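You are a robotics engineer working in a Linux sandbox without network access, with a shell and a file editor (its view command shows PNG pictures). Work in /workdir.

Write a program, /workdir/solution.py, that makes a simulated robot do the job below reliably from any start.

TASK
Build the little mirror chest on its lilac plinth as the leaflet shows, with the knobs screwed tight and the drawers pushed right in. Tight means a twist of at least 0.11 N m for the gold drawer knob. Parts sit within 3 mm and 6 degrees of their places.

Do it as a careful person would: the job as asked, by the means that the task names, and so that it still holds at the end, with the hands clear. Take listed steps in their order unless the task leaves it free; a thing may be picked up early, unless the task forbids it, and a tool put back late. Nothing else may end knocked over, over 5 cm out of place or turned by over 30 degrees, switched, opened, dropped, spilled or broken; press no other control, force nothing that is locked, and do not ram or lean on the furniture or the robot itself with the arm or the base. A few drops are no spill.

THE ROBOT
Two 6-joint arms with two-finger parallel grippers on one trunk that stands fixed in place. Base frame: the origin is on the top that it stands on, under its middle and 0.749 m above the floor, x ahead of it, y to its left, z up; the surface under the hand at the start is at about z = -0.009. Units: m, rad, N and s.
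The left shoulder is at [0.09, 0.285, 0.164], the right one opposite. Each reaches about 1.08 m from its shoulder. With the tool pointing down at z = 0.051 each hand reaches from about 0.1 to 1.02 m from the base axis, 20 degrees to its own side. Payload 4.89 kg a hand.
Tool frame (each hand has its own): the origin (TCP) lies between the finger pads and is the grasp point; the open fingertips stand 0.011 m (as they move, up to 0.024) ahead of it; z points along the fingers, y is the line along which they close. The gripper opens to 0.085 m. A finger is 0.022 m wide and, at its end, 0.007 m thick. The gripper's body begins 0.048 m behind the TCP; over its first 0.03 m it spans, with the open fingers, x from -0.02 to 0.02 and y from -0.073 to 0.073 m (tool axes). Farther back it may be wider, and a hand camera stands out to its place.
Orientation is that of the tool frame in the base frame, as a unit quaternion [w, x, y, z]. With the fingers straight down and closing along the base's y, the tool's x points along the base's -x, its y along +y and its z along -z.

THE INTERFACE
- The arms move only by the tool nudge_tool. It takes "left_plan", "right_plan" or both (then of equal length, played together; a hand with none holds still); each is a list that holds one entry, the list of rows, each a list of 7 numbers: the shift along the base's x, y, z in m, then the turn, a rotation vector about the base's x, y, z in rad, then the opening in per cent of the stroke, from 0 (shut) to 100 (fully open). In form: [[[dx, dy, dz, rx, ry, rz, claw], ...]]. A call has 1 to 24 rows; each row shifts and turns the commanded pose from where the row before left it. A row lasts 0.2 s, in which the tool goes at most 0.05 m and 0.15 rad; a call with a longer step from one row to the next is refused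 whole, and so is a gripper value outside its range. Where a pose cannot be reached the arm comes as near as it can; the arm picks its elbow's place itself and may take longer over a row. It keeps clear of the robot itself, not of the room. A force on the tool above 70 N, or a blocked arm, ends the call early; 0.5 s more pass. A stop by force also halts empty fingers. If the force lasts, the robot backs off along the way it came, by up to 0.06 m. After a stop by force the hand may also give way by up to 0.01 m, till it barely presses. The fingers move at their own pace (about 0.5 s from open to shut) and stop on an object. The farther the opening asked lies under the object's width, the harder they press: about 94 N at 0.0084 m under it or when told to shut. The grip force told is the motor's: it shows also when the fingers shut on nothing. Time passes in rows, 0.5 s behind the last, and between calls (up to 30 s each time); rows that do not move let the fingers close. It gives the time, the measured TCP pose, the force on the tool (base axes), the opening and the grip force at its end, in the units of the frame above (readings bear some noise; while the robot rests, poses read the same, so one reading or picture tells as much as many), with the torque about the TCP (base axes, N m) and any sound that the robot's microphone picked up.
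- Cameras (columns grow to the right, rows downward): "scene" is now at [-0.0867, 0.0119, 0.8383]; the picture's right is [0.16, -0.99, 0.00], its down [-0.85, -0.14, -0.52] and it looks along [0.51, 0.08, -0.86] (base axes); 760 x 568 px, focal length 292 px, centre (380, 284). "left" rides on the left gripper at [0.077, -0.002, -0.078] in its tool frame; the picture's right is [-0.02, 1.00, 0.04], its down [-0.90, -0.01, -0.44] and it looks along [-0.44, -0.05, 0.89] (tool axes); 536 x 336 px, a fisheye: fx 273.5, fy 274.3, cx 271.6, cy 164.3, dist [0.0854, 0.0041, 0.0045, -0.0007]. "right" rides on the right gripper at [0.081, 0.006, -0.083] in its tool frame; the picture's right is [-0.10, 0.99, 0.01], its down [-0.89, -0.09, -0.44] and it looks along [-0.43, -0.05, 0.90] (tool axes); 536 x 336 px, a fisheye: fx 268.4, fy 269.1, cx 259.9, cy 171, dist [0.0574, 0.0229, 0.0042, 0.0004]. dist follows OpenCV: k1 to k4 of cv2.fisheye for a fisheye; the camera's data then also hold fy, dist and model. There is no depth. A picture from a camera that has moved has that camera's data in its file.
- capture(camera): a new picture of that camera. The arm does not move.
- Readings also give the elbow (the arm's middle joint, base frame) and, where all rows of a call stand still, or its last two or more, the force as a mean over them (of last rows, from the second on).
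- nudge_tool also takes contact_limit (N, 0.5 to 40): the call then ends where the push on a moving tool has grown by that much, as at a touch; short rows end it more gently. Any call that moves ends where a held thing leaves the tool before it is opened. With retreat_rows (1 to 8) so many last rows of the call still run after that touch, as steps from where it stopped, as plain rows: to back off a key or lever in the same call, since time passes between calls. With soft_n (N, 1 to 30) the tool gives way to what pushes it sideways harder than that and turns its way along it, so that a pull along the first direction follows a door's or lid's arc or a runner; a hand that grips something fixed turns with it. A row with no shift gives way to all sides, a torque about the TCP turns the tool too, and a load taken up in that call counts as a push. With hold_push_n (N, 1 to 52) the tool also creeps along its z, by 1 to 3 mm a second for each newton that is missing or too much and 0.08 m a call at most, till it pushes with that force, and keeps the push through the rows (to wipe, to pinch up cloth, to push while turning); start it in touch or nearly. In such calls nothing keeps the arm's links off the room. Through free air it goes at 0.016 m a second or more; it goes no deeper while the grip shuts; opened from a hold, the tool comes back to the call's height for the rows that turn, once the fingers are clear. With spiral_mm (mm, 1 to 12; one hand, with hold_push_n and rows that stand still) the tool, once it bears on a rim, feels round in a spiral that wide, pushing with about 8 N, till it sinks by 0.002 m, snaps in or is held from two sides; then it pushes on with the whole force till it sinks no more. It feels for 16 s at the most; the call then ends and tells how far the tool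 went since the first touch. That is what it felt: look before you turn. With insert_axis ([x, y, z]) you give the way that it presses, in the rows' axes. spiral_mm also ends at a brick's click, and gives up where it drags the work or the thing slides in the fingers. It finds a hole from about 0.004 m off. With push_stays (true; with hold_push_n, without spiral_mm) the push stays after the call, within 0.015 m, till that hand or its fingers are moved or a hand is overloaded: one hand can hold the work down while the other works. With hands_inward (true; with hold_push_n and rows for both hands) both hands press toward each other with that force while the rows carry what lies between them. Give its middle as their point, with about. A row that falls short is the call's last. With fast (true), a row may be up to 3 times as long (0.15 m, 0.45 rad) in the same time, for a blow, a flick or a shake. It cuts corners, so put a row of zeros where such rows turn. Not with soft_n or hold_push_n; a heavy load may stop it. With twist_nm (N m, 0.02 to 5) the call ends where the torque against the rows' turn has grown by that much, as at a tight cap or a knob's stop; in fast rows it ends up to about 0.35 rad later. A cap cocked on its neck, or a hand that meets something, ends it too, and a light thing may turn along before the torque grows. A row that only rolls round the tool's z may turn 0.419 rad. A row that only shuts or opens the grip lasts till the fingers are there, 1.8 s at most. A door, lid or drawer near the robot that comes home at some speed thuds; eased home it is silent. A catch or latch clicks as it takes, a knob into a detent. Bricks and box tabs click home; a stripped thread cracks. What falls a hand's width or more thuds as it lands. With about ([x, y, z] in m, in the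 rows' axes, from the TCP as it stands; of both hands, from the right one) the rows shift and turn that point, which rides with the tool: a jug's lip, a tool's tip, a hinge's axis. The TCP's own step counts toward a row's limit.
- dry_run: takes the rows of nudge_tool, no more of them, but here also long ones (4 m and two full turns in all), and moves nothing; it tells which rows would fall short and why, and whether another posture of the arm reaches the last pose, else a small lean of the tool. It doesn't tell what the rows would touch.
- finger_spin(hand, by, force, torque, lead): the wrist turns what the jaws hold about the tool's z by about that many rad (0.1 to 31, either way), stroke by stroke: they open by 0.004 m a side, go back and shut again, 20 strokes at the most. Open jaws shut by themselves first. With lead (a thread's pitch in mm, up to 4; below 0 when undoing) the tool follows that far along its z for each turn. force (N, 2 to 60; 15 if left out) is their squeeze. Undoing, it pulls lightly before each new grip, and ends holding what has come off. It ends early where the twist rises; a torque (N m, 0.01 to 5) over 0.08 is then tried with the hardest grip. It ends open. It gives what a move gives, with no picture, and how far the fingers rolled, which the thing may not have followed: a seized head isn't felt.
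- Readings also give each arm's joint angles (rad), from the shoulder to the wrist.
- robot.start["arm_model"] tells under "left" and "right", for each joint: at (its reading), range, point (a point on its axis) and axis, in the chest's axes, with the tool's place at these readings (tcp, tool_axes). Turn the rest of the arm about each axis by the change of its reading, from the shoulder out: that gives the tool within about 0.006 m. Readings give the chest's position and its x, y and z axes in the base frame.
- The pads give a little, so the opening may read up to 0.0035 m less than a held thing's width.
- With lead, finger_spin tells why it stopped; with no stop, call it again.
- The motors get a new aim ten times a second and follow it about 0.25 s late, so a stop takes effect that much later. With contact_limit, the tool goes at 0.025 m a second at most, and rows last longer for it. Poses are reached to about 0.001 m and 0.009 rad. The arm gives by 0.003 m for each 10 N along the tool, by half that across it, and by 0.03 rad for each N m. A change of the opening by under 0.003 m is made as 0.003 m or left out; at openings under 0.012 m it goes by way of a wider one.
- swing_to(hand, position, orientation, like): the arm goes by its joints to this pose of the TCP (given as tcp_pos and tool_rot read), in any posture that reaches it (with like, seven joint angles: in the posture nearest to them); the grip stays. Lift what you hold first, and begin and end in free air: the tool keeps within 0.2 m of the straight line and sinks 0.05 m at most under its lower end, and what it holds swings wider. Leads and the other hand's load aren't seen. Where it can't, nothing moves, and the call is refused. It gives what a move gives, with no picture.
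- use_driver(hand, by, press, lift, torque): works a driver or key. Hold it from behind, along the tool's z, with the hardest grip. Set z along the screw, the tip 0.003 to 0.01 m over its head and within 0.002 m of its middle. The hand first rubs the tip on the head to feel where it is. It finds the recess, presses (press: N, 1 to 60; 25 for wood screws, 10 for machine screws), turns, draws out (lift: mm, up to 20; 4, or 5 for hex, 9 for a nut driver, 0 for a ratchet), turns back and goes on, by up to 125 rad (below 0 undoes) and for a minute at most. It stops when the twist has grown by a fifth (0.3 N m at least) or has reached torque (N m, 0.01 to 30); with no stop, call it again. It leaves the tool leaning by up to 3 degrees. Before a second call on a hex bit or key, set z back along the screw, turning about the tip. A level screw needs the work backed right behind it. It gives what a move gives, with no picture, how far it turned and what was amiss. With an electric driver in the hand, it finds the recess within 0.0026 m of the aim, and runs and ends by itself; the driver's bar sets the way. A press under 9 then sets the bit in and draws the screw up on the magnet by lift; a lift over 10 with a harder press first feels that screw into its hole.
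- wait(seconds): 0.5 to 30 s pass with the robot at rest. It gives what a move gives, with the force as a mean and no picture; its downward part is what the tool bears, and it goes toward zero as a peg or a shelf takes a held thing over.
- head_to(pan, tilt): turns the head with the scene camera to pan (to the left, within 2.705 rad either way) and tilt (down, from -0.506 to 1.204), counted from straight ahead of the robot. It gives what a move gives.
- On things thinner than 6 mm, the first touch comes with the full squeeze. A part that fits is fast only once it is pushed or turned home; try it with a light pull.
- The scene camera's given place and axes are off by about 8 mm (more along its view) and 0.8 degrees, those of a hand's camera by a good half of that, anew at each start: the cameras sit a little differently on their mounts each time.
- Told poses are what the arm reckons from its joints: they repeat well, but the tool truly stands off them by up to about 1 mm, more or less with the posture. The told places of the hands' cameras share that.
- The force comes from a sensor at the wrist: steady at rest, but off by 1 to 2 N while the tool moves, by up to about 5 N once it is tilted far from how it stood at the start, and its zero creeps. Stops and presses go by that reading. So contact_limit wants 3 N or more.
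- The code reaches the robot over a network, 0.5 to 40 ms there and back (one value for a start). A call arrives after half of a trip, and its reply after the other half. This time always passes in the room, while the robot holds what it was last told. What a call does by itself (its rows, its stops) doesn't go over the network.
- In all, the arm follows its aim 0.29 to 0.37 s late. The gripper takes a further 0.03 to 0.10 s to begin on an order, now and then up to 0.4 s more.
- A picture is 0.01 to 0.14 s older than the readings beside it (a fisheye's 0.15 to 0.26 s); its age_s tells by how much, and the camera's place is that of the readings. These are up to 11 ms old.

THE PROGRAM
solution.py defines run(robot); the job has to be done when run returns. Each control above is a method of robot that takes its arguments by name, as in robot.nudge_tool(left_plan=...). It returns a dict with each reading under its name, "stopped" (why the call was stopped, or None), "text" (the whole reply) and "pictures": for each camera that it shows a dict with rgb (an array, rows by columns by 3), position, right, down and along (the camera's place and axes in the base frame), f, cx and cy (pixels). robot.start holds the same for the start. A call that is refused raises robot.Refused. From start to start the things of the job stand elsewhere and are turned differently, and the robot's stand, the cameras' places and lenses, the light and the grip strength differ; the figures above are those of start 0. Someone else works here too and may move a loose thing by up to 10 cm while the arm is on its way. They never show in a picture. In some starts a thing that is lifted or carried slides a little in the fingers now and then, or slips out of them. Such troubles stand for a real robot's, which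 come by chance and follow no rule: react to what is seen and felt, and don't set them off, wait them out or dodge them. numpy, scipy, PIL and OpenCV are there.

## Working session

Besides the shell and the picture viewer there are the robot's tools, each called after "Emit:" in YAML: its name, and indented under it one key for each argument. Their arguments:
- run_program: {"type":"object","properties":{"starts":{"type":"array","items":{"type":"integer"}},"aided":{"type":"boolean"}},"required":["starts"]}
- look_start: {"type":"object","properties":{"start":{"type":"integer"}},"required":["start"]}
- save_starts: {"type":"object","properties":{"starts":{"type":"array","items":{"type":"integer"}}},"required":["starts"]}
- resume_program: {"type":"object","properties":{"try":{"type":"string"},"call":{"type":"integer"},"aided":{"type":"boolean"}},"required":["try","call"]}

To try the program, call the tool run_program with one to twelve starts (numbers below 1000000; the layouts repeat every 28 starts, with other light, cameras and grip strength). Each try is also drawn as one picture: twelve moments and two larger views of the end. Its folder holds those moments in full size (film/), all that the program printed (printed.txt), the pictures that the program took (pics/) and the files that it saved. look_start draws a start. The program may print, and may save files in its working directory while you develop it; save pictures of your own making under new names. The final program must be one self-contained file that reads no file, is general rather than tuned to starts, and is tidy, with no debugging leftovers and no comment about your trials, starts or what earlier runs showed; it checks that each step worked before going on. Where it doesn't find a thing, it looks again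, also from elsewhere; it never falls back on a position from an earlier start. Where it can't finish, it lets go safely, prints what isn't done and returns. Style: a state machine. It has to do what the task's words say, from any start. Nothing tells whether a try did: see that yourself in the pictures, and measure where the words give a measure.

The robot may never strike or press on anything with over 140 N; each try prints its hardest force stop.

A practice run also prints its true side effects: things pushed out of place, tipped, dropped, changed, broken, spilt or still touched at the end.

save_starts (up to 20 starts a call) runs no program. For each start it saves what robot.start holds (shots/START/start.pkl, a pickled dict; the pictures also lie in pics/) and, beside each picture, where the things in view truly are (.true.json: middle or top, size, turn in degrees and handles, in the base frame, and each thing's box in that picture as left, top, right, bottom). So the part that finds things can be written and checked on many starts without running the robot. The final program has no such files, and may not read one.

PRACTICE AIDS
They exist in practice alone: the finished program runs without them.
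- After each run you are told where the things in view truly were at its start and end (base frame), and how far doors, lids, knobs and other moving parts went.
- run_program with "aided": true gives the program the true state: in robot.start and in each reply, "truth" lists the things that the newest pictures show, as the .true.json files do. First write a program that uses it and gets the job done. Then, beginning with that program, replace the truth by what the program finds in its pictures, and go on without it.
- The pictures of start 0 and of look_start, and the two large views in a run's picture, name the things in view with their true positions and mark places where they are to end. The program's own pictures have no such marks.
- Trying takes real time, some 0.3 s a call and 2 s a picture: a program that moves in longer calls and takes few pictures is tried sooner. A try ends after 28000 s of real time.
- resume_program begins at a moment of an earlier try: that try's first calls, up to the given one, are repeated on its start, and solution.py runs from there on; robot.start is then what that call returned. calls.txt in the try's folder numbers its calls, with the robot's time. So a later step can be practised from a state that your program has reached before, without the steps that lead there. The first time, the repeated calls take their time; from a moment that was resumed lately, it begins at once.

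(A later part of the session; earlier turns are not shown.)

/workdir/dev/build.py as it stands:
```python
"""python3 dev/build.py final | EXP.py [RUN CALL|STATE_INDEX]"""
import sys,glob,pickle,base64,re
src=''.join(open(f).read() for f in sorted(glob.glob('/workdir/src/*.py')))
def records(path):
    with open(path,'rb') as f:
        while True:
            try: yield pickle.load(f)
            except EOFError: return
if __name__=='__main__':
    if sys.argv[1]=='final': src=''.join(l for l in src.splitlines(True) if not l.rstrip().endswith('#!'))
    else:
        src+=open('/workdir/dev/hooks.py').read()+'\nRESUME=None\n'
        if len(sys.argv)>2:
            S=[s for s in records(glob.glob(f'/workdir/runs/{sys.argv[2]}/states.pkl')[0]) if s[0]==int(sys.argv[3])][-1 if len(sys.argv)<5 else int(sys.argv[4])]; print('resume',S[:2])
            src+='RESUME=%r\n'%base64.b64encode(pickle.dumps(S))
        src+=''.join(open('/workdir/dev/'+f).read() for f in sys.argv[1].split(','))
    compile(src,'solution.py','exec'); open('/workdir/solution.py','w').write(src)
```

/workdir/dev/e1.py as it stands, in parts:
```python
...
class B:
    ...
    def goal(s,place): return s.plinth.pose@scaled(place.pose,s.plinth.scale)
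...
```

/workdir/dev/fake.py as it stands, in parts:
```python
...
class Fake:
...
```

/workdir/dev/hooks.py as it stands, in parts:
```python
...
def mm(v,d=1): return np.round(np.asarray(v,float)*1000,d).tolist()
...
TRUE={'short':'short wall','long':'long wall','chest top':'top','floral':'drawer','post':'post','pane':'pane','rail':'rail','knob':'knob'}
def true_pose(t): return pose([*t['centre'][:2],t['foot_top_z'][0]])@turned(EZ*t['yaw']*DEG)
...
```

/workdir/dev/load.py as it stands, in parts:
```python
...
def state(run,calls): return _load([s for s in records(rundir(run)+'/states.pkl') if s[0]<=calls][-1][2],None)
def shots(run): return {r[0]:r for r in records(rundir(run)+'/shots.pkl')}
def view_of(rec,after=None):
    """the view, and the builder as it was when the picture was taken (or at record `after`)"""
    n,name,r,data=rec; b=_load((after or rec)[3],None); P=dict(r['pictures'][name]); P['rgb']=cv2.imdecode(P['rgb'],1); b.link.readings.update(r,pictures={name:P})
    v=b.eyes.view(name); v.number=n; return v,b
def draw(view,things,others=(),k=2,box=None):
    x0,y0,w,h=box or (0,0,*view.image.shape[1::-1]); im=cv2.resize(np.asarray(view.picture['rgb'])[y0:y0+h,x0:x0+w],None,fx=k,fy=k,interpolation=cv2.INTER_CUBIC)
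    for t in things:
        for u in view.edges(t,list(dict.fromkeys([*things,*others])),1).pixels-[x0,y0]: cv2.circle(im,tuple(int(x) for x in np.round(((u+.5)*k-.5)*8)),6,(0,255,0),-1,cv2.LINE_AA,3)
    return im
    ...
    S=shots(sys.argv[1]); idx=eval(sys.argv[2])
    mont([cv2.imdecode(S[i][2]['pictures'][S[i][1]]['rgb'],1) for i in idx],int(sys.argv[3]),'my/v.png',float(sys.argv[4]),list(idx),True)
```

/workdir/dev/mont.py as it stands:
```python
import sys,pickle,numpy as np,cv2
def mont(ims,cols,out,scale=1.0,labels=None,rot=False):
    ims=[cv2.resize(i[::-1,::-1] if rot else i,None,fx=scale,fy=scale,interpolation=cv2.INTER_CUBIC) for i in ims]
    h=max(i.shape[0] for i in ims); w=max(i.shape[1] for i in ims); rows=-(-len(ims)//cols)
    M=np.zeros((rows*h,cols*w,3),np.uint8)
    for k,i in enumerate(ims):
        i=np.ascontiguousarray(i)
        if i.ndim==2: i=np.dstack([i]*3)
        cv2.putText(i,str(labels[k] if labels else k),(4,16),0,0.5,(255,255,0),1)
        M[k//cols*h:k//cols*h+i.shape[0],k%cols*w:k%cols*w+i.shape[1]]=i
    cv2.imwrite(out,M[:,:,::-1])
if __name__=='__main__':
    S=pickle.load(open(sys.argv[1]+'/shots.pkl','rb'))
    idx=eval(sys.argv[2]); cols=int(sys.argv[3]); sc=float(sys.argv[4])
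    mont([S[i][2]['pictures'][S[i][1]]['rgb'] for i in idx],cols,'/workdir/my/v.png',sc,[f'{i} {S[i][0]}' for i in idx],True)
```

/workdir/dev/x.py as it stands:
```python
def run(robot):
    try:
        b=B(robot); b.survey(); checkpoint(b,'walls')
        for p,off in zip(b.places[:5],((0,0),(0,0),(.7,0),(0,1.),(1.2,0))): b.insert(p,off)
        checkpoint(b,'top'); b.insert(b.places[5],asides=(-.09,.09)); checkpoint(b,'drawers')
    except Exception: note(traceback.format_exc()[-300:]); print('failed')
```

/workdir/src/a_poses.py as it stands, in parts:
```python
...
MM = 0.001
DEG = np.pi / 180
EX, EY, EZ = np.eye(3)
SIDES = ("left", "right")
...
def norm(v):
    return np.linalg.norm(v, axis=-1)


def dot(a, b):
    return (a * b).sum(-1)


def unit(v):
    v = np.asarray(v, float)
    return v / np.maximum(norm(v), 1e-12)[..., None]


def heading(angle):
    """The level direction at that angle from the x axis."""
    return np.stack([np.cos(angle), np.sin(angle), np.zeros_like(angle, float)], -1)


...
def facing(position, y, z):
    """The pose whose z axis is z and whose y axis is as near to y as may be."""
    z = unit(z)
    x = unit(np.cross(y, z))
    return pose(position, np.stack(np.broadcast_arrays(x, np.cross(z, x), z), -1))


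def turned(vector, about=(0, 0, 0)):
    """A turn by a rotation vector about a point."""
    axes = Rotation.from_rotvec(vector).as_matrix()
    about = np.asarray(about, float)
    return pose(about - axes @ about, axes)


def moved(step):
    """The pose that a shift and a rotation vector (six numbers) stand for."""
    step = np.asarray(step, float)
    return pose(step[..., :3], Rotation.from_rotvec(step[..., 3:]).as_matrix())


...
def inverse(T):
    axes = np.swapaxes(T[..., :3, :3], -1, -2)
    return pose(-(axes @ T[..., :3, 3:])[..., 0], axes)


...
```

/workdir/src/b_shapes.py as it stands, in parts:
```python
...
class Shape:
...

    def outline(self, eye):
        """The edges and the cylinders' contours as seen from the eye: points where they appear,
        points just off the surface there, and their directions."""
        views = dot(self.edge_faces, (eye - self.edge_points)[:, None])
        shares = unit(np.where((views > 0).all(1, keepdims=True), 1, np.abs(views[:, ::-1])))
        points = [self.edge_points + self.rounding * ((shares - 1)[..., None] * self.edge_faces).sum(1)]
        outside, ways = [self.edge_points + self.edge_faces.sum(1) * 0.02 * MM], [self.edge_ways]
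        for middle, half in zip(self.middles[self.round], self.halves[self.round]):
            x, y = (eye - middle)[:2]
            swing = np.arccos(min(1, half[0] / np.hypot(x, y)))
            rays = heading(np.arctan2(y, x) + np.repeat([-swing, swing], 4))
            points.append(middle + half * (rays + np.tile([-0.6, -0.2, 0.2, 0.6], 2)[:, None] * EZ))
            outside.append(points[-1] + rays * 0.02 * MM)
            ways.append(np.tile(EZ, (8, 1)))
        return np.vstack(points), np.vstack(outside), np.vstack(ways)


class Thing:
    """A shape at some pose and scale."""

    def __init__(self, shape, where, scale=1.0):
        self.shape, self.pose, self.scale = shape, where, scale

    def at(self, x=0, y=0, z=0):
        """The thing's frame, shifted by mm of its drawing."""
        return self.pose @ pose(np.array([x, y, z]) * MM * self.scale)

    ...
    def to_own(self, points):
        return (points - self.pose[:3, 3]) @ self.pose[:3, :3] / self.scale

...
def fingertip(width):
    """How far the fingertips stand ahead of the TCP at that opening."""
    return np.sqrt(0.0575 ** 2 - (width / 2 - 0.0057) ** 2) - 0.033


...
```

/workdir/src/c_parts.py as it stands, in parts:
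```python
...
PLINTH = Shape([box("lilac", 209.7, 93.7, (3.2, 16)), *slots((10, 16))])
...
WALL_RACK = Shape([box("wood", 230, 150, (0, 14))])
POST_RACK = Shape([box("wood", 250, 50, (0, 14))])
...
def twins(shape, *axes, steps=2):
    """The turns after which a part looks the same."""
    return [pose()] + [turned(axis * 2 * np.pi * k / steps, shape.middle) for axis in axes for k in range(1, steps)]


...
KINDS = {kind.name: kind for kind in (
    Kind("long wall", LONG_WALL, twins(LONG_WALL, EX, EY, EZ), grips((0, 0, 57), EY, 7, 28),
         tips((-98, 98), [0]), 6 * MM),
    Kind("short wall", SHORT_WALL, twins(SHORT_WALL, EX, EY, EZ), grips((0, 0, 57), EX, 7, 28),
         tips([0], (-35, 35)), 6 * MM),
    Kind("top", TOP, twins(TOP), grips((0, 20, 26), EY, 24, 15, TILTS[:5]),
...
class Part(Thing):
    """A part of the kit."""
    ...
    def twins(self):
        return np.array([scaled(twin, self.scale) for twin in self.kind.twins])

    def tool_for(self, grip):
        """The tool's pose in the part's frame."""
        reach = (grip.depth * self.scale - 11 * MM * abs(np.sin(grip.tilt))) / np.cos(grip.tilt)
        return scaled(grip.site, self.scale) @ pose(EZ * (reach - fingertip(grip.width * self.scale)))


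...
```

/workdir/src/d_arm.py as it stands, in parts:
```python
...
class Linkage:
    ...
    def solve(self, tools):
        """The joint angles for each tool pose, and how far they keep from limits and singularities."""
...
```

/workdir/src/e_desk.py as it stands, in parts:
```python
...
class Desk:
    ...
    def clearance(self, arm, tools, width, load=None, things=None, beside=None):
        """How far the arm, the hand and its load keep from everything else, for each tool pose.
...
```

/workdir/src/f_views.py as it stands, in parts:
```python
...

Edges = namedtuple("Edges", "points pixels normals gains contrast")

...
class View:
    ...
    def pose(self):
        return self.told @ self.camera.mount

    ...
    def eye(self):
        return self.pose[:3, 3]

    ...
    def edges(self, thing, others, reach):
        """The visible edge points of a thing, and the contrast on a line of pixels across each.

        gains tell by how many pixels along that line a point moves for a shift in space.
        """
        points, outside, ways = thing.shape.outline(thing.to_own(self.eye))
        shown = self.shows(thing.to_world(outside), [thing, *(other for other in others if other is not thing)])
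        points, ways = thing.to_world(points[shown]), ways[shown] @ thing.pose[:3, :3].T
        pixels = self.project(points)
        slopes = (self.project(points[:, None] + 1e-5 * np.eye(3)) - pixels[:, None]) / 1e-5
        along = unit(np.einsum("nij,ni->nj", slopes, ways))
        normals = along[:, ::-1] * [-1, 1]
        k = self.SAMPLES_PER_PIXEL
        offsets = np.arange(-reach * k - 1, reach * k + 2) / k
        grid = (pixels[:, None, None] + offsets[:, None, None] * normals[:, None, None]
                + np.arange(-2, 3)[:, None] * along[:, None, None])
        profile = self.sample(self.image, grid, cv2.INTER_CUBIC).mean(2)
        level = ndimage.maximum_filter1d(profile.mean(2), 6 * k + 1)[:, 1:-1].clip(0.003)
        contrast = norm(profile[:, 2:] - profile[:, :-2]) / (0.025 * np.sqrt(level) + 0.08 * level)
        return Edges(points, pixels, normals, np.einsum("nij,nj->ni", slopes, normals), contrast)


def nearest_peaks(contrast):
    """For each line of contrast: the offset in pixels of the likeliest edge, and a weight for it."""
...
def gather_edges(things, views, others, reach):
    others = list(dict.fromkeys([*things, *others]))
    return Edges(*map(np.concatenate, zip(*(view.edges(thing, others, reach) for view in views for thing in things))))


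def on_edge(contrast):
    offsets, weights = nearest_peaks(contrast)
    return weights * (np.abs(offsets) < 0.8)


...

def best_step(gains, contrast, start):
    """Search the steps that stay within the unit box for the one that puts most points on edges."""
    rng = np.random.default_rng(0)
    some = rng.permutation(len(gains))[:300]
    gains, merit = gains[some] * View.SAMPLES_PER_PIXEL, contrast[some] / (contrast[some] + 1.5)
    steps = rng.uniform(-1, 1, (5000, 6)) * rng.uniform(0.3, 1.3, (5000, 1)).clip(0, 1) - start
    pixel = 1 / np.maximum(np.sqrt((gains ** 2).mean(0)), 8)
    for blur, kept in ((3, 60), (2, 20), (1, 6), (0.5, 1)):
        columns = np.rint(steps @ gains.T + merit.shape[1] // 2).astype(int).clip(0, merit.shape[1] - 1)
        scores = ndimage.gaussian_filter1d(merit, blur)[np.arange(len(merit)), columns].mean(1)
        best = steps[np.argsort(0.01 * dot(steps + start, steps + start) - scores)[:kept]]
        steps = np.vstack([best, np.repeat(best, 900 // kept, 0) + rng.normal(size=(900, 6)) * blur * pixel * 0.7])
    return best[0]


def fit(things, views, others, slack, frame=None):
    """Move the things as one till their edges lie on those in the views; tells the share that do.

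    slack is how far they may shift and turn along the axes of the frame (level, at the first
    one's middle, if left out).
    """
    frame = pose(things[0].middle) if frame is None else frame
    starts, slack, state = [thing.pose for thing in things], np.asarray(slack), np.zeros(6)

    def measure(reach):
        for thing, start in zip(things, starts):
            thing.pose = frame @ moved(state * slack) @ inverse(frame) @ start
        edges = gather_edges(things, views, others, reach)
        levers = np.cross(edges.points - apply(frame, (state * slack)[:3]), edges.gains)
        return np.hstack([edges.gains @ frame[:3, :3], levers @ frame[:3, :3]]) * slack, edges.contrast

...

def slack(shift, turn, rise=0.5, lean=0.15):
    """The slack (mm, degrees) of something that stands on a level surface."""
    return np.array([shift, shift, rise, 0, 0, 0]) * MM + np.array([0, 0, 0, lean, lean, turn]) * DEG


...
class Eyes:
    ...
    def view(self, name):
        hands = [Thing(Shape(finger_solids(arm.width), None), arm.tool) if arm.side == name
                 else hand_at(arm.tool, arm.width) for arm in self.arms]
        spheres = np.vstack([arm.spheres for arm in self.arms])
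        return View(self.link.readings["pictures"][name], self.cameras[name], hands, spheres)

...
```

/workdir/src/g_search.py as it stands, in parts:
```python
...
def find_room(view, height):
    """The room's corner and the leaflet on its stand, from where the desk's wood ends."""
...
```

```bash
cd /workdir && for s in 3 15 16 23; do echo $s; python3 - <<EOF
import re
E=None
for l in open('runs/014_start$s/log.txt'):
    if 'align' in l: E=l[l.index(' E '):l.index('max')]
    if ' push ' in l: print(E.replace(', ',' '),re.sub(r'.*push \S+ ','',l.strip()).replace(', ',' ').split('left')[0],l.split('left')[1].split(',')[2],end='')
    if 'RESULT' in l: print(l[l.index('RESULT')+6:][:6])
    if 'said' in l and 'force on the tool changed' not in l: print('     ',l[17:150].strip())
EOF
done
```

```text
3
 E [[0.3 0.1 -0.3] [0.2 0.4 0.9]]  True went [0.3 0.0 -9.6] F [-0.0 0.3 0.0]   1.7 long 
 E [[-0.0 -0.0 -0.3] [-0.0 -0.0 -0.2]]  True went [-0.4 -0.0 -5.1] F [0.5 0.3 0.5]   5.7 short
 E [[0.3 -0.1 0.4] [0.6 -0.2 0.8]]  True went [-0.3 -0.3 -5.4] F [-0.1 0.3 1.5]   6.2 short
 E [[0.3 -0.3 0.1] [0.1 -0.3 0.1]]  True went [0.0 0.1 -5.1] F [-0.3 0.2 1.4]   6.0 short
      d: the right tool went since the first touch: [0.0011, -0.0014, -0.0065] | stopped in row 3 (right hand): it sank and bears again, or
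 E [[-0.2 -0.1 0.2] [0.1 -0.1 -0.3]]  True went [-0.3 -0.0 -5.4] F [-0.9 0.7 1.2]   5.6 short
 E [[-0.2 0.2 0.4] [-0.3 0.2 -0.1]]  True went [0.4 -0.1 -6.1] F [0.2 0.7 0.8]   5.0 short
 E [[-0.2 0.5 -0.0] [-0.1 0.5 0.9]]  True went [0.1 0.2 -5.8] F [0.4 0.8 0.8]   5.6 short
      d: the right tool went since the first touch: [-0.0003, 0.0009, -0.0061] | stopped in row 3 (right hand): it sank and bears again, or
 E [[-0.3 0.1 -0.9] [-0.0 0.1 -0.7]]  False went [-0.2 -0.5 -10.9] F [-0.2 0.8 3.0]   -0.7 short
 E [[0.3 0.3 0.7] [-0.1 0.3 0.2]]  True went [0.1 0.2 -5.8] F [0.0 0.2 0.6]   5.6 short
 E [[-0.2 0.2 0.5] [0.1 0.2 0.6]]  True went [-0.1 0.0 -6.5] F [0.6 0.9 1.1]   5.0 short
 E [[-0.2 0.2 0.2] [0.1 0.2 -0.1]]  True went [-0.1 0.2 -6.6] F [-0.5 0.0 1.0]   4.4 short
      d: the right tool went since the first touch: [0.0015, 0.0025, -0.0004]
 E [[-0.8 0.1 -0.9] [-0.3 0.7 -0.4]]  True went [-0.4 -0.3 -5.4] F [-0.1 0.2 1.6]   3.5 top (
 E [[-0.7 -0.3 -1.2] [-0.4 0.8 0.3]]  True went [-0.2 0.1 -5.6] F [0.5 -0.0 1.0]   3.6 top (
 E [[-0.6 -0.8 -0.8] [-0.4 0.7 1.0]]  True went [-0.1 0.1 -6.4] F [-0.2 0.4 1.6]   3.4 top (
      d: the left tool went since the first touch: [-0.0035, -0.0027, -0.0025]
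15
 E [[-0.1 0.1 -0.5] [-0.1 -0.1 -0.1]]  True went [0.3 0.3 -9.2] F [-0.6 -0.2 1.1]   1.0 long 
 E [[0.1 0.0 -0.5] [0.2 0.0 -0.3]]  True went [0.1 0.3 -6.9] F [-0.2 -0.2 -0.1]   3.3 short
 E [[0.1 0.3 0.6] [0.2 0.3 0.6]]  False went [0.2 -0.5 -12.5] F [0.4 -0.4 1.3]   -1.4 short
 E [[-0.3 0.1 -0.1] [0.1 0.1 0.4]]  True went [-0.1 -0.1 -6.9] F [-0.8 0.1 0.8]   3.8 short
 E [[0.3 0.2 0.5] [0.1 0.2 0.4]]  True went [-0.0 -0.0 -7.7] F [-0.0 -0.1 0.9]   3.3 short
 E [[0.2 -0.1 0.4] [0.0 -0.1 0.9]]  True went [0.2 0.0 -7.5] F [-0.3 -0.0 1.3]   3.7 short
      d: the right tool went since the first touch: [0.0029, -0.0011, 0.0]
 E [[-0.2 0.4 -0.6] [0.1 0.4 -0.3]]  True went [-0.2 -0.3 -6.0] F [0.3 -1.3 0.1]   4.1 short
 E [[-0.1 0.5 -0.3] [-0.0 0.5 -0.6]]  True went [0.4 -0.0 -7.9] F [-0.8 -0.1 -0.2]   2.2 short
 E [[-0.2 -0.1 -0.8] [-0.2 -0.1 -0.5]]  True went [-0.4 -0.1 -8.9] F [-0.1 0.0 -0.1]   1.0 short
 E [[0.2 0.4 -0.2] [0.0 -0.0 0.5]]  True went [-0.1 -0.1 -8.6] F [0.4 0.2 1.6]   0.0 top (
16
 E [[-0.1 -0.2 -0.6] [-0.1 0.4 0.6]]  True went [-0.2 -0.3 -7.2] F [-0.7 0.0 2.1]   3.4 long 
 E [[-0.3 -0.2 0.3] [-0.3 0.0 0.6]]  True went [-0.2 0.3 -7.1] F [0.3 0.4 2.2]   3.9 long 
 E [[-0.2 -0.8 0.2] [-0.2 -0.5 1.1]]  True went [-0.3 0.5 -7.2] F [0.1 0.2 1.6]   4.0 long 
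      : the left tool went since the first touch: [0.0019, -0.0011, -0.0039]
 E [[-0.0 -0.2 0.4] [0.4 -0.2 -0.0]]  True went [-0.2 -0.2 -7.8] F [0.2 0.2 -0.3]   3.0 short
 E [[0.2 -0.1 -0.5] [0.2 -0.1 -0.0]]  False went [-0.2 -0.4 -12.4] F [0.2 -0.3 1.2]   -2.1 short
 E [[-0.4 -0.1 -0.0] [-0.2 -0.1 0.2]]  True went [-0.5 -0.5 -8.2] F [-0.4 0.6 0.9]   2.5 short
 E [[0.2 0.1 -0.6] [0.2 0.1 -0.7]]  True went [-0.1 -0.5 -6.5] F [0.3 -0.3 0.5]   3.5 short
 E [[-0.3 0.0 -0.2] [-0.2 0.0 0.4]]  True went [-0.1 -0.6 -9.0] F [-0.1 0.0 0.2]   1.7 short
 E [[-0.4 1.1 -0.7] [-0.1 1.1 -0.6]]  True went [-0.7 -0.4 -6.0] F [-0.1 -0.5 0.4]   3.9 short
 E [[0.1 0.2 -0.0] [-0.2 0.2 0.0]]  True went [-0.2 0.0 -7.1] F [-0.6 -0.1 0.7]   3.5 short
 E [[0.4 -0.1 0.6] [0.1 -0.1 0.5]]  True went [-0.6 -0.0 -7.5] F [-0.5 0.1 0.2]   3.6 short
      d: the left tool went since the first touch: [-0.0029, -0.001, -0.0048] | stopped in row 3 (left hand): it sank and bears again, or i
 E [[0.6 1.0 -0.4] [-0.0 0.5 2.6]]  True went [-0.1 -0.3 -3.9] F [0.1 0.2 0.8]   5.2 top (
 E [[-0.1 0.0 -0.6] [-0.7 -0.5 1.9]]  True went [0.2 -0.4 -6.9] F [-0.2 -0.0 1.4]   1.6 top (
23
 E [[-0.3 -0.0 -0.7] [-0.3 0.2 -0.4]]  False went [-0.3 -0.2 -10.7] F [-1.2 0.5 7.1]   -0.6 long 
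 E [[0.1 0.0 -0.6] [-0.1 0.0 -0.8]]  True went [-0.0 -0.1 -6.8] F [0.2 -0.3 -0.3]   3.1 short
 E [[0.0 0.4 -0.8] [0.1 0.4 -0.9]]  False went [-0.1 0.1 -11.7] F [-0.2 0.3 0.6]   -1.9 short
 E [[-0.2 -0.4 -0.0] [-0.0 -0.4 -0.3]]  True went [-0.2 -0.1 -6.5] F [-0.3 -0.6 0.5]   4.0 short
 E [[-0.0 0.1 0.1] [0.0 0.1 -0.1]]  False went [0.4 0.4 -12.6] F [-0.5 0.2 1.0]   -1.9 short
 E [[-0.1 0.0 -0.7] [0.1 0.0 -0.6]]  True went [-0.0 0.1 -8.7] F [-0.3 0.3 -0.3]   1.3 short
 E [[0.0 -0.0 0.3] [-0.1 -0.0 0.5]]  True went [-0.2 0.2 -5.4] F [-0.0 0.0 0.5]   5.6 short
 E [[0.1 0.1 -0.0] [0.1 0.1 0.7]]  True went [0.2 0.5 -4.9] F [0.1 1.0 0.1]   6.1 short
 E [[0.1 0.1 -0.1] [-0.1 0.1 -0.0]]  True went [0.3 0.4 -5.0] F [0.3 -0.1 0.5]   5.6 short
      d: the left tool went since the first touch: [0.0013, 0.0014, -0.0057] | stopped in row 3 (left hand): it sank and bears again, or is
 E [[0.2 -1.2 1.0] [-0.4 1.2 -2.3]]  True went [0.5 -0.0 -7.3] F [0.2 0.1 1.8]   1.7 top (
```

```bash
cd /workdir && cat > dev/q.py <<'EOF'
from load import *
S=shots('014_start23'); K=sorted(S); ims=[];lab=[]
for n,m in((76,82),(85,88),(88,93),(93,99),(99,102),(K[-3],K[-2])):
    v,b=view_of(S[n],S[n]); a=b.arms[SIDES.index(S[n][1])]
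    ims.append(draw(v,([a.load] if a.load else b.loose)+b.chest,b.desk.things,2,(120,40,300,280))); lab.append(n)
mont(ims,3,'my/v.png',1,lab)
EOF
python3 dev/q.py
```

```text
(no output)
```

View /workdir/my/v.png

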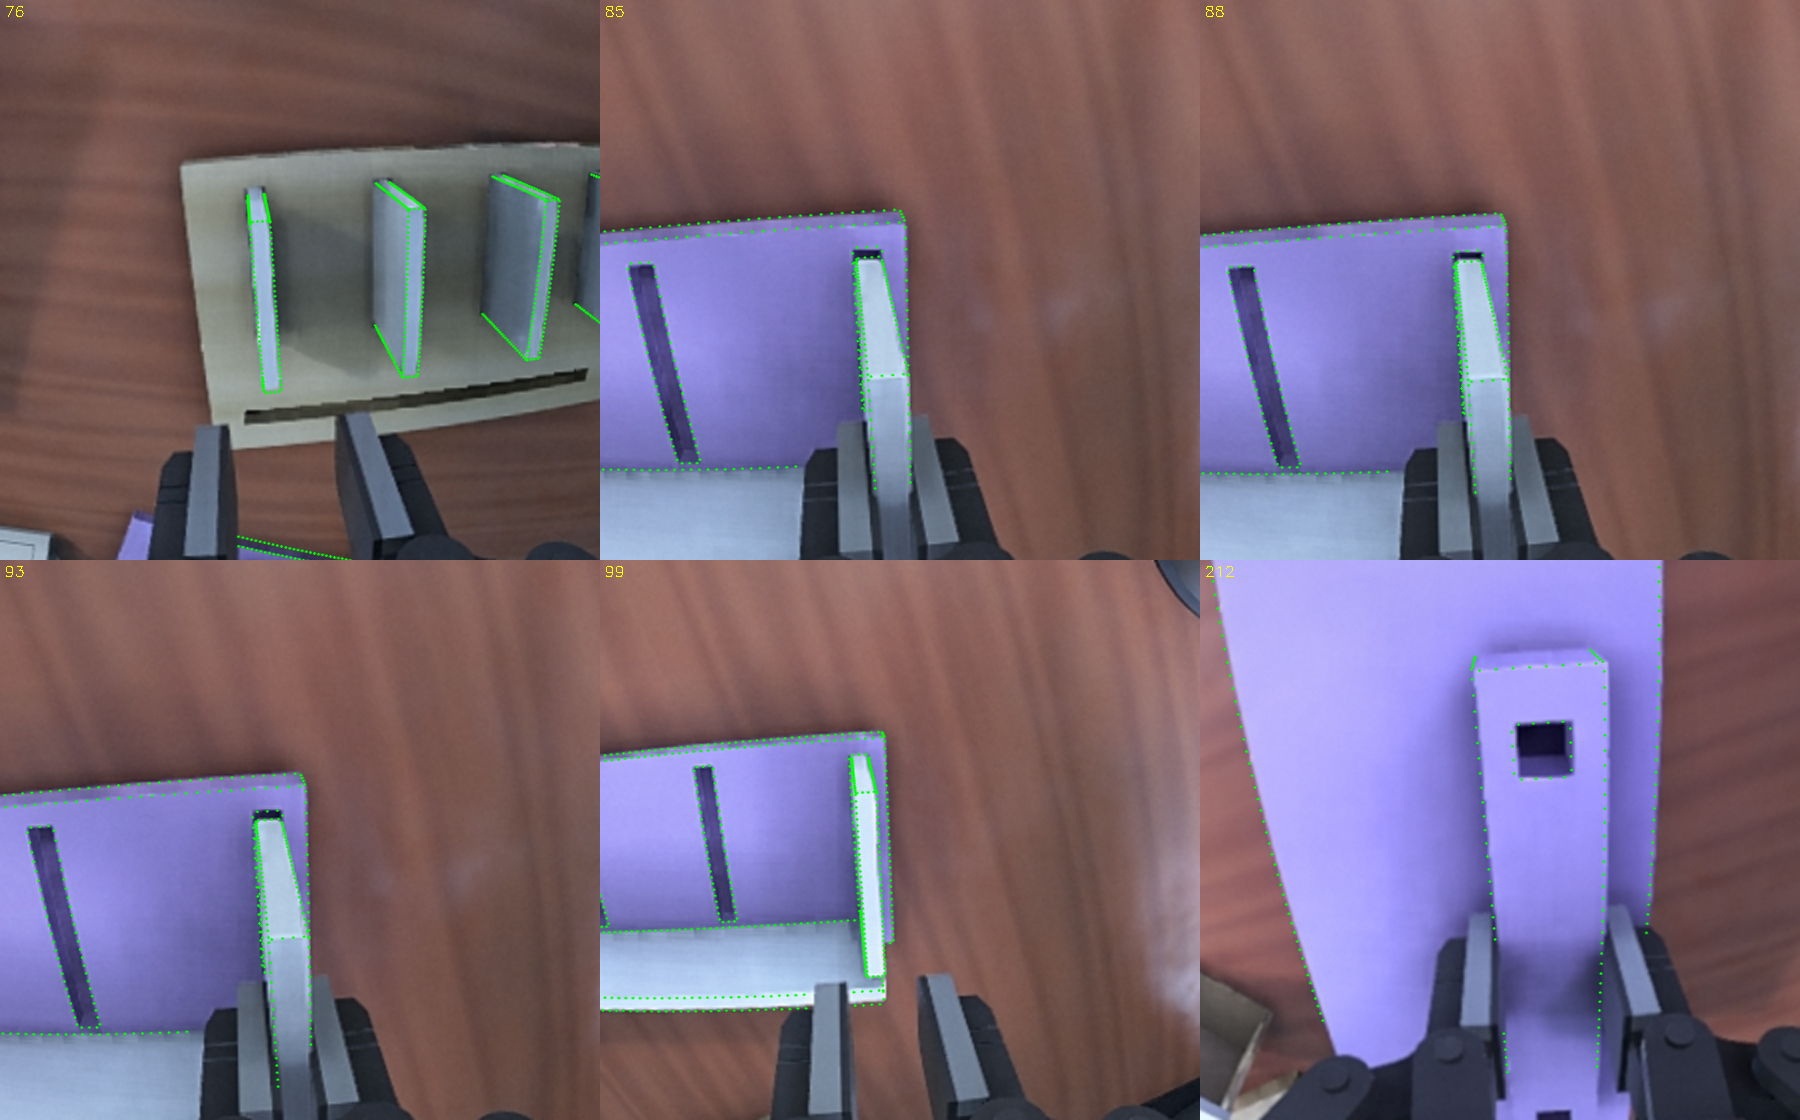

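```bash
cd /workdir
python3 - <<'EOF'
p='src/b_shapes.py'; s=open(p).read()
a=s.index('    def outline'); b=s.index('class Thing')
s=s[:a]+'''    def outline(self, eye):
        """The edges and the cylinders' contours as seen from the eye: points where they appear,
        points just off the surface there, their directions, and the way out across a silhouette."""
        views = dot(self.edge_faces, (eye - self.edge_points)[:, None])
        crease = (views > 0).all(1, keepdims=True)
        shares = unit(np.where(crease, 1, np.abs(views[:, ::-1])))
        out = self.edge_faces.sum(1)
        parts = [(self.edge_points + self.rounding * ((shares - 1)[..., None] * self.edge_faces).sum(1),
                  self.edge_points + out * 0.02 * MM, self.edge_ways, out * ~crease)]
        for middle, half in zip(self.middles[self.round], self.halves[self.round]):
            x, y = (eye - middle)[:2]
            swing = np.arccos(min(1, half[0] / np.hypot(x, y)))
            out = heading(np.arctan2(y, x) + np.repeat([-swing, swing], 4))
            points = middle + half * (out + np.tile([-0.6, -0.2, 0.2, 0.6], 2)[:, None] * EZ)
            parts.append((points, points + out * 0.02 * MM, np.tile(EZ, (8, 1)), out))
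        return map(np.vstack, zip(*parts))


'''+s[b:]
open(p,'w').write(s)
p='src/f_views.py'; s=open(p).read()
s=s.replace('"points pixels normals gains contrast"','"points pixels normals gains swells contrast"')
s=s.replace('''        gains tell by how many pixels along that line a point moves for a shift in space.
''','''        gains tell by how many pixels along that line a point moves for a shift in space, swells
        by how many it does if the thing looks thicker all round.
''')
s=s.replace("points, outside, ways = thing","points, outside, ways, out = thing")
s=s.replace('''        return Edges(points, pixels, normals, np.einsum("nij,nj->ni", slopes, normals), contrast)''','''        gains = np.einsum("nij,nj->ni", slopes, normals)
        swells = np.sign(dot(gains, out[shown] @ thing.pose[:3, :3].T)) * norm(gains)
        return Edges(points, pixels, normals, gains, swells, contrast)''')
a=s.index('    starts, slack, state = '); b=s.index('def slack(')
s=s[:a]+'''    starts, state = [thing.pose for thing in things], np.zeros(7)

    def measure(reach):
        shifted = frame @ moved(state[:6] * slack)
        for thing, start in zip(things, starts):
            thing.pose = shifted @ inverse(frame) @ start
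        edges = gather_edges(things, views, others, reach)
        levers = np.cross(edges.points - shifted[:3, 3], edges.gains)
        gains = np.c_[edges.gains @ frame[:3, :3], levers @ frame[:3, :3]] * slack
        return np.c_[gains, edges.swells * MM], edges.contrast

    gains, _ = measure(1)
    if len(gains) < 12:
        return 0.0
    reach = min(45, round(np.abs(gains[:, :6]).sum(1).max()) + 2)
    if reach > 4:
        gains, contrast = measure(reach)
        state[:6] = best_step(gains[:, :6], contrast)
    for reach in (3, 2, 2):
        gains, contrast = measure(reach)
        offsets, weights = nearest_peaks(contrast)
        step = np.zeros(7)
        for width in reach * np.array([1, 0.5, 0.35, 0.3]):
            weighted = gains.T * weights / (1 + ((offsets - gains @ step) / width) ** 2) ** 2
            step = np.linalg.solve(weighted @ gains + 6 * np.eye(7), weighted @ offsets - 6 * state)
        state[:6] += step[:6]
    support = on_edge(measure(2)[1])
    return float(support.sum() / max(len(support), 12))


'''+s[b:]
s=s.replace("def best_step(gains, contrast, start):","def best_step(gains, contrast):").replace(".clip(0, 1) - start\n",".clip(0, 1)\n").replace("dot(steps + start, steps + start)","dot(steps, steps)")
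open(p,'w').write(s)
p='src/h_plans.py'; s=open(p).read()
s+='''

def swung(goal, hold, angles, out=0.0):
    """The tool's poses as it turns a knob clockwise by the angles, that far out from its goal."""
    return goal @ pose(EZ * out) @ turned(-np.multiply.outer(angles, EZ)) @ inverse(hold)


def stroke(desk, arm, goal, hold, things=None, beside=None):
    """The widest range of angles through which the arm is free to turn a knob."""
    angles = np.arange(-90, 91, 7.5) * DEG
    free = swung(goal, hold, angles)[:, 2, 2] < -0.33
    for out in (2 * MM, 15 * MM):
        tools = swung(goal, hold, angles[free], out)
        free[free] = desk.clearance(arm, tools, 29 * MM, things=things, beside=beside) > 0.6 * out
    runs = ndimage.find_objects(ndimage.label(free)[0])
    return max((angles[run][[0, -1]] for run in runs), key=np.ptp, default=np.zeros(2))


def pressings(top):
    """Tool poses in which shut fingers bear on the chest's top."""
    tools = [facing(top.at(x, -8, 8)[:3, 3], flip * top.pose[:3, 0], top.pose[:3, :3] @ [-lean_x, -lean_y, -1])
             for x in (0, -45, 45) for lean_y in (0, 0.35) for lean_x in (0, -0.4, 0.4) for flip in (1, -1)]
    return np.array(tools) @ pose(-EZ * fingertip(0))
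'''
open(p,'w').write(s)
EOF
cat > dev/w.py <<'EOF'
import os; os.environ['FAKE']='1'
from load import *
import load
load.note=lambda *a:0; os.makedirs('/tmp/fake',exist_ok=True); os.chdir('/tmp/fake')
ALL=[*range(11),39,*range(12,28)]
def world(s,upto):
    f=Fake(s,globals()); b=B(f); d=b.desk; T=f.start['truth']
    t=[t for t in T if 'plinth' in t['name']][0]; sc=t['size'][0]/.21; b.plinth=Thing(PLINTH,true_pose(t),sc); d.height=t['foot_top_z'][0]
    b.loose=[Part(KINDS[n],true_pose(t),sc) for t in T for k,n in TRUE.items() if k in t['name']]
    by={p.kind.name:p for p in b.loose}; lw=by['long wall']; side=np.sign(lw.to_own(by['short wall'].middle)[1]); b.racks=[Thing(WALL_RACK,lw.at(0,side*54.7,-5),sc),Thing(POST_RACK,by['pane'].at(0,0,-5),sc)]
    d.fixtures+=list(find_room(b.eyes.view('scene'),d.height))
    for st in b.steps[:upto]:
        b.loose=[p for p in b.loose if p.kind is not st[0].kind]
        for p in st: p.part=Part(p.kind,b.goal(p),sc)
    d.things=b.chest+b.loose+b.racks
    return b
EOF
cat > dev/q.py <<'EOF'
from w import *
for s in ALL:
    b=world(s,4); d=b.desk; sc=b.plinth.scale; k=Part(KINDS['knob'],pose(),sc)
    fixed=[t for t in d.things if getattr(t,'kind',None) not in(KINDS['knob'],KINDS['rail'])] if 0 else [t for t in d.things if getattr(getattr(t,'kind',None),'name','') not in('knob','rail')]
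    out=[]
    for p in b.steps[4]:
        G=b.goal(p); row=[]
        for a in b.arms:
            for g in k.kind.grips:
                tools=k.twins@k.tool_for(g); hold=inverse(tools[(G@tools)[:,2,2].argmin()]); row.append('%3d'%round(np.ptp(stroke(d,a,G,hold,fixed))/DEG))
        out.append(' '.join(row))
    print('%2d'%s,mm(b.plinth.middle[:2],0),'front %4d'%(np.arctan2(*-b.plinth.pose[1::-1,1])/DEG),' | '.join(out))
EOF
time python3 dev/q.py
```

```text
 0 [258.0, 113.0] front  -23   8  82   8  82 |  15  52  52  52 |  38  60  60  60
 1 [252.0, 88.0] front    0  60  90  60  90 |  52  90  68  90 |  45  82  68  82
 2 [326.0, 119.0] front -180  15  15  30  30 |  37  37  38  38 |  68  68  30  30
 3 [251.0, 21.0] front  103   0  22  15  90 |   0   7  15  90 |   0   0  30  90
 4 [312.0, 55.0] front  -88  60  90  68  68 |  60  90  90  90 |  60  82  82  82
 5 [330.0, 55.0] front   71  75  75  22  60 |  75  75  30  75 |  15  60   7  68
 6 [335.0, 75.0] front -149  60  60  30  30 |  60  60  52  52 |  60  60  68  60
 7 [307.0, -3.0] front -113  75  75  15  15 |  82  90   7   7 |  90  90  30  30
 8 [293.0, 33.0] front -179  22  22   7   7 |  22  22   0   0 |   0   0  30  30
 9 [300.0, 54.0] front  -26   0  68  22  68 |  22  45  45  45 |   7  45   7  45
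10 [211.0, 93.0] front   82   7  45  15  75 |   0  30   7  52 |   0   0   0  38
39 [312.0, 85.0] front   28   0  45  15  45 |  37  60  45  60 |  45  60  30  60
12 [339.0, 78.0] front   53   0   0   0   0 |  22  22  22  22 |  52  52  15  30
13 [392.0, 30.0] front -158  90  90  45  45 |  90  90  68  68 |  68  68  90  75
14 [253.0, -27.0] front -175   0   0   0   0 |   0   0   0   8 |  15  15  15  15
15 [366.0, 43.0] front  -27   0  15   0  15 |   0   0   0   0 |   0   0   0   0
16 [323.0, 46.0] front   18   0   7   0   0 |   0  38   0  30 |  22  52  52  52
17 [267.0, 70.0] front -178  15  15  15  15 |  15  23   0   0 |   0   0   0   0
18 [231.0, -20.0] front  -21   0  30   0  30 |  15  52  52  52 |  30  60  60  60
19 [369.0, 23.0] front  108  30  82  30  90 |   7  45  15  90 |   0  22  15  90
20 [300.0, 93.0] front    9   0   0   0   0 |   0  15   0   0 |  15  38   0  15
21 [263.0, 6.0] front  -72  45  82  45  45 |  30  75  45  45 |  15  52  45  52
22 [144.0, -74.0] front -180   0   0   0   0 |   0   0   0   0 |   0   0  22  22
23 [295.0, 48.0] front -109  75  75  90  90 |  82  90  90  90 |  90  90  90  90
24 [269.0, 151.0] front -175  15  15  22  22 |   7   7  15  15 |  23  23   0   0
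25 [260.0, 64.0] front -103  60  68  82  82 |  68  90  90  90 |  75  90  90  90
26 [225.0, 53.0] front    0  52  82  60  82 |  52  90  68  90 |  52  90  75  90
27 [293.0, 77.0] front -174  15  15  15  15 |  23  23   0   0 |   0   0  30  30
real	0m11.014s
user	0m10.671s
sys	0m0.227s
```

```bash
cd /workdir && ls && wc -l src/*.py dev/*.py
```

```text
dev
my
pics
runs
shots
solution.py
src
start0
   106 src/a_poses.py
   193 src/b_shapes.py
   104 src/c_parts.py
   182 src/d_arm.py
   131 src/e_desk.py
   254 src/f_views.py
   168 src/g_search.py
    77 src/h_plans.py
    70 dev/ba.py
    45 dev/base0.py
    17 dev/build.py
    10 dev/cam0.py
    33 dev/collect.py
   198 dev/core0.py
    42 dev/dims.py
   100 dev/e1.py
    35 dev/exp0.py
    32 dev/fake.py
    51 dev/hooks.py
    10 dev/kin_test.py
    48 dev/lib.py
    23 dev/load.py
    15 dev/meas1.py
    24 dev/meas2.py
    31 dev/meas3.py
    21 dev/meas4.py
    15 dev/mont.py
    10 dev/ortho.py
    16 dev/plot.py
    12 dev/q.py
    11 dev/t_cal.py
    12 dev/t_cal2.py
    24 dev/t_col.py
    11 dev/t_room.py
    16 dev/w.py
     6 dev/x.py
  2153 total
```

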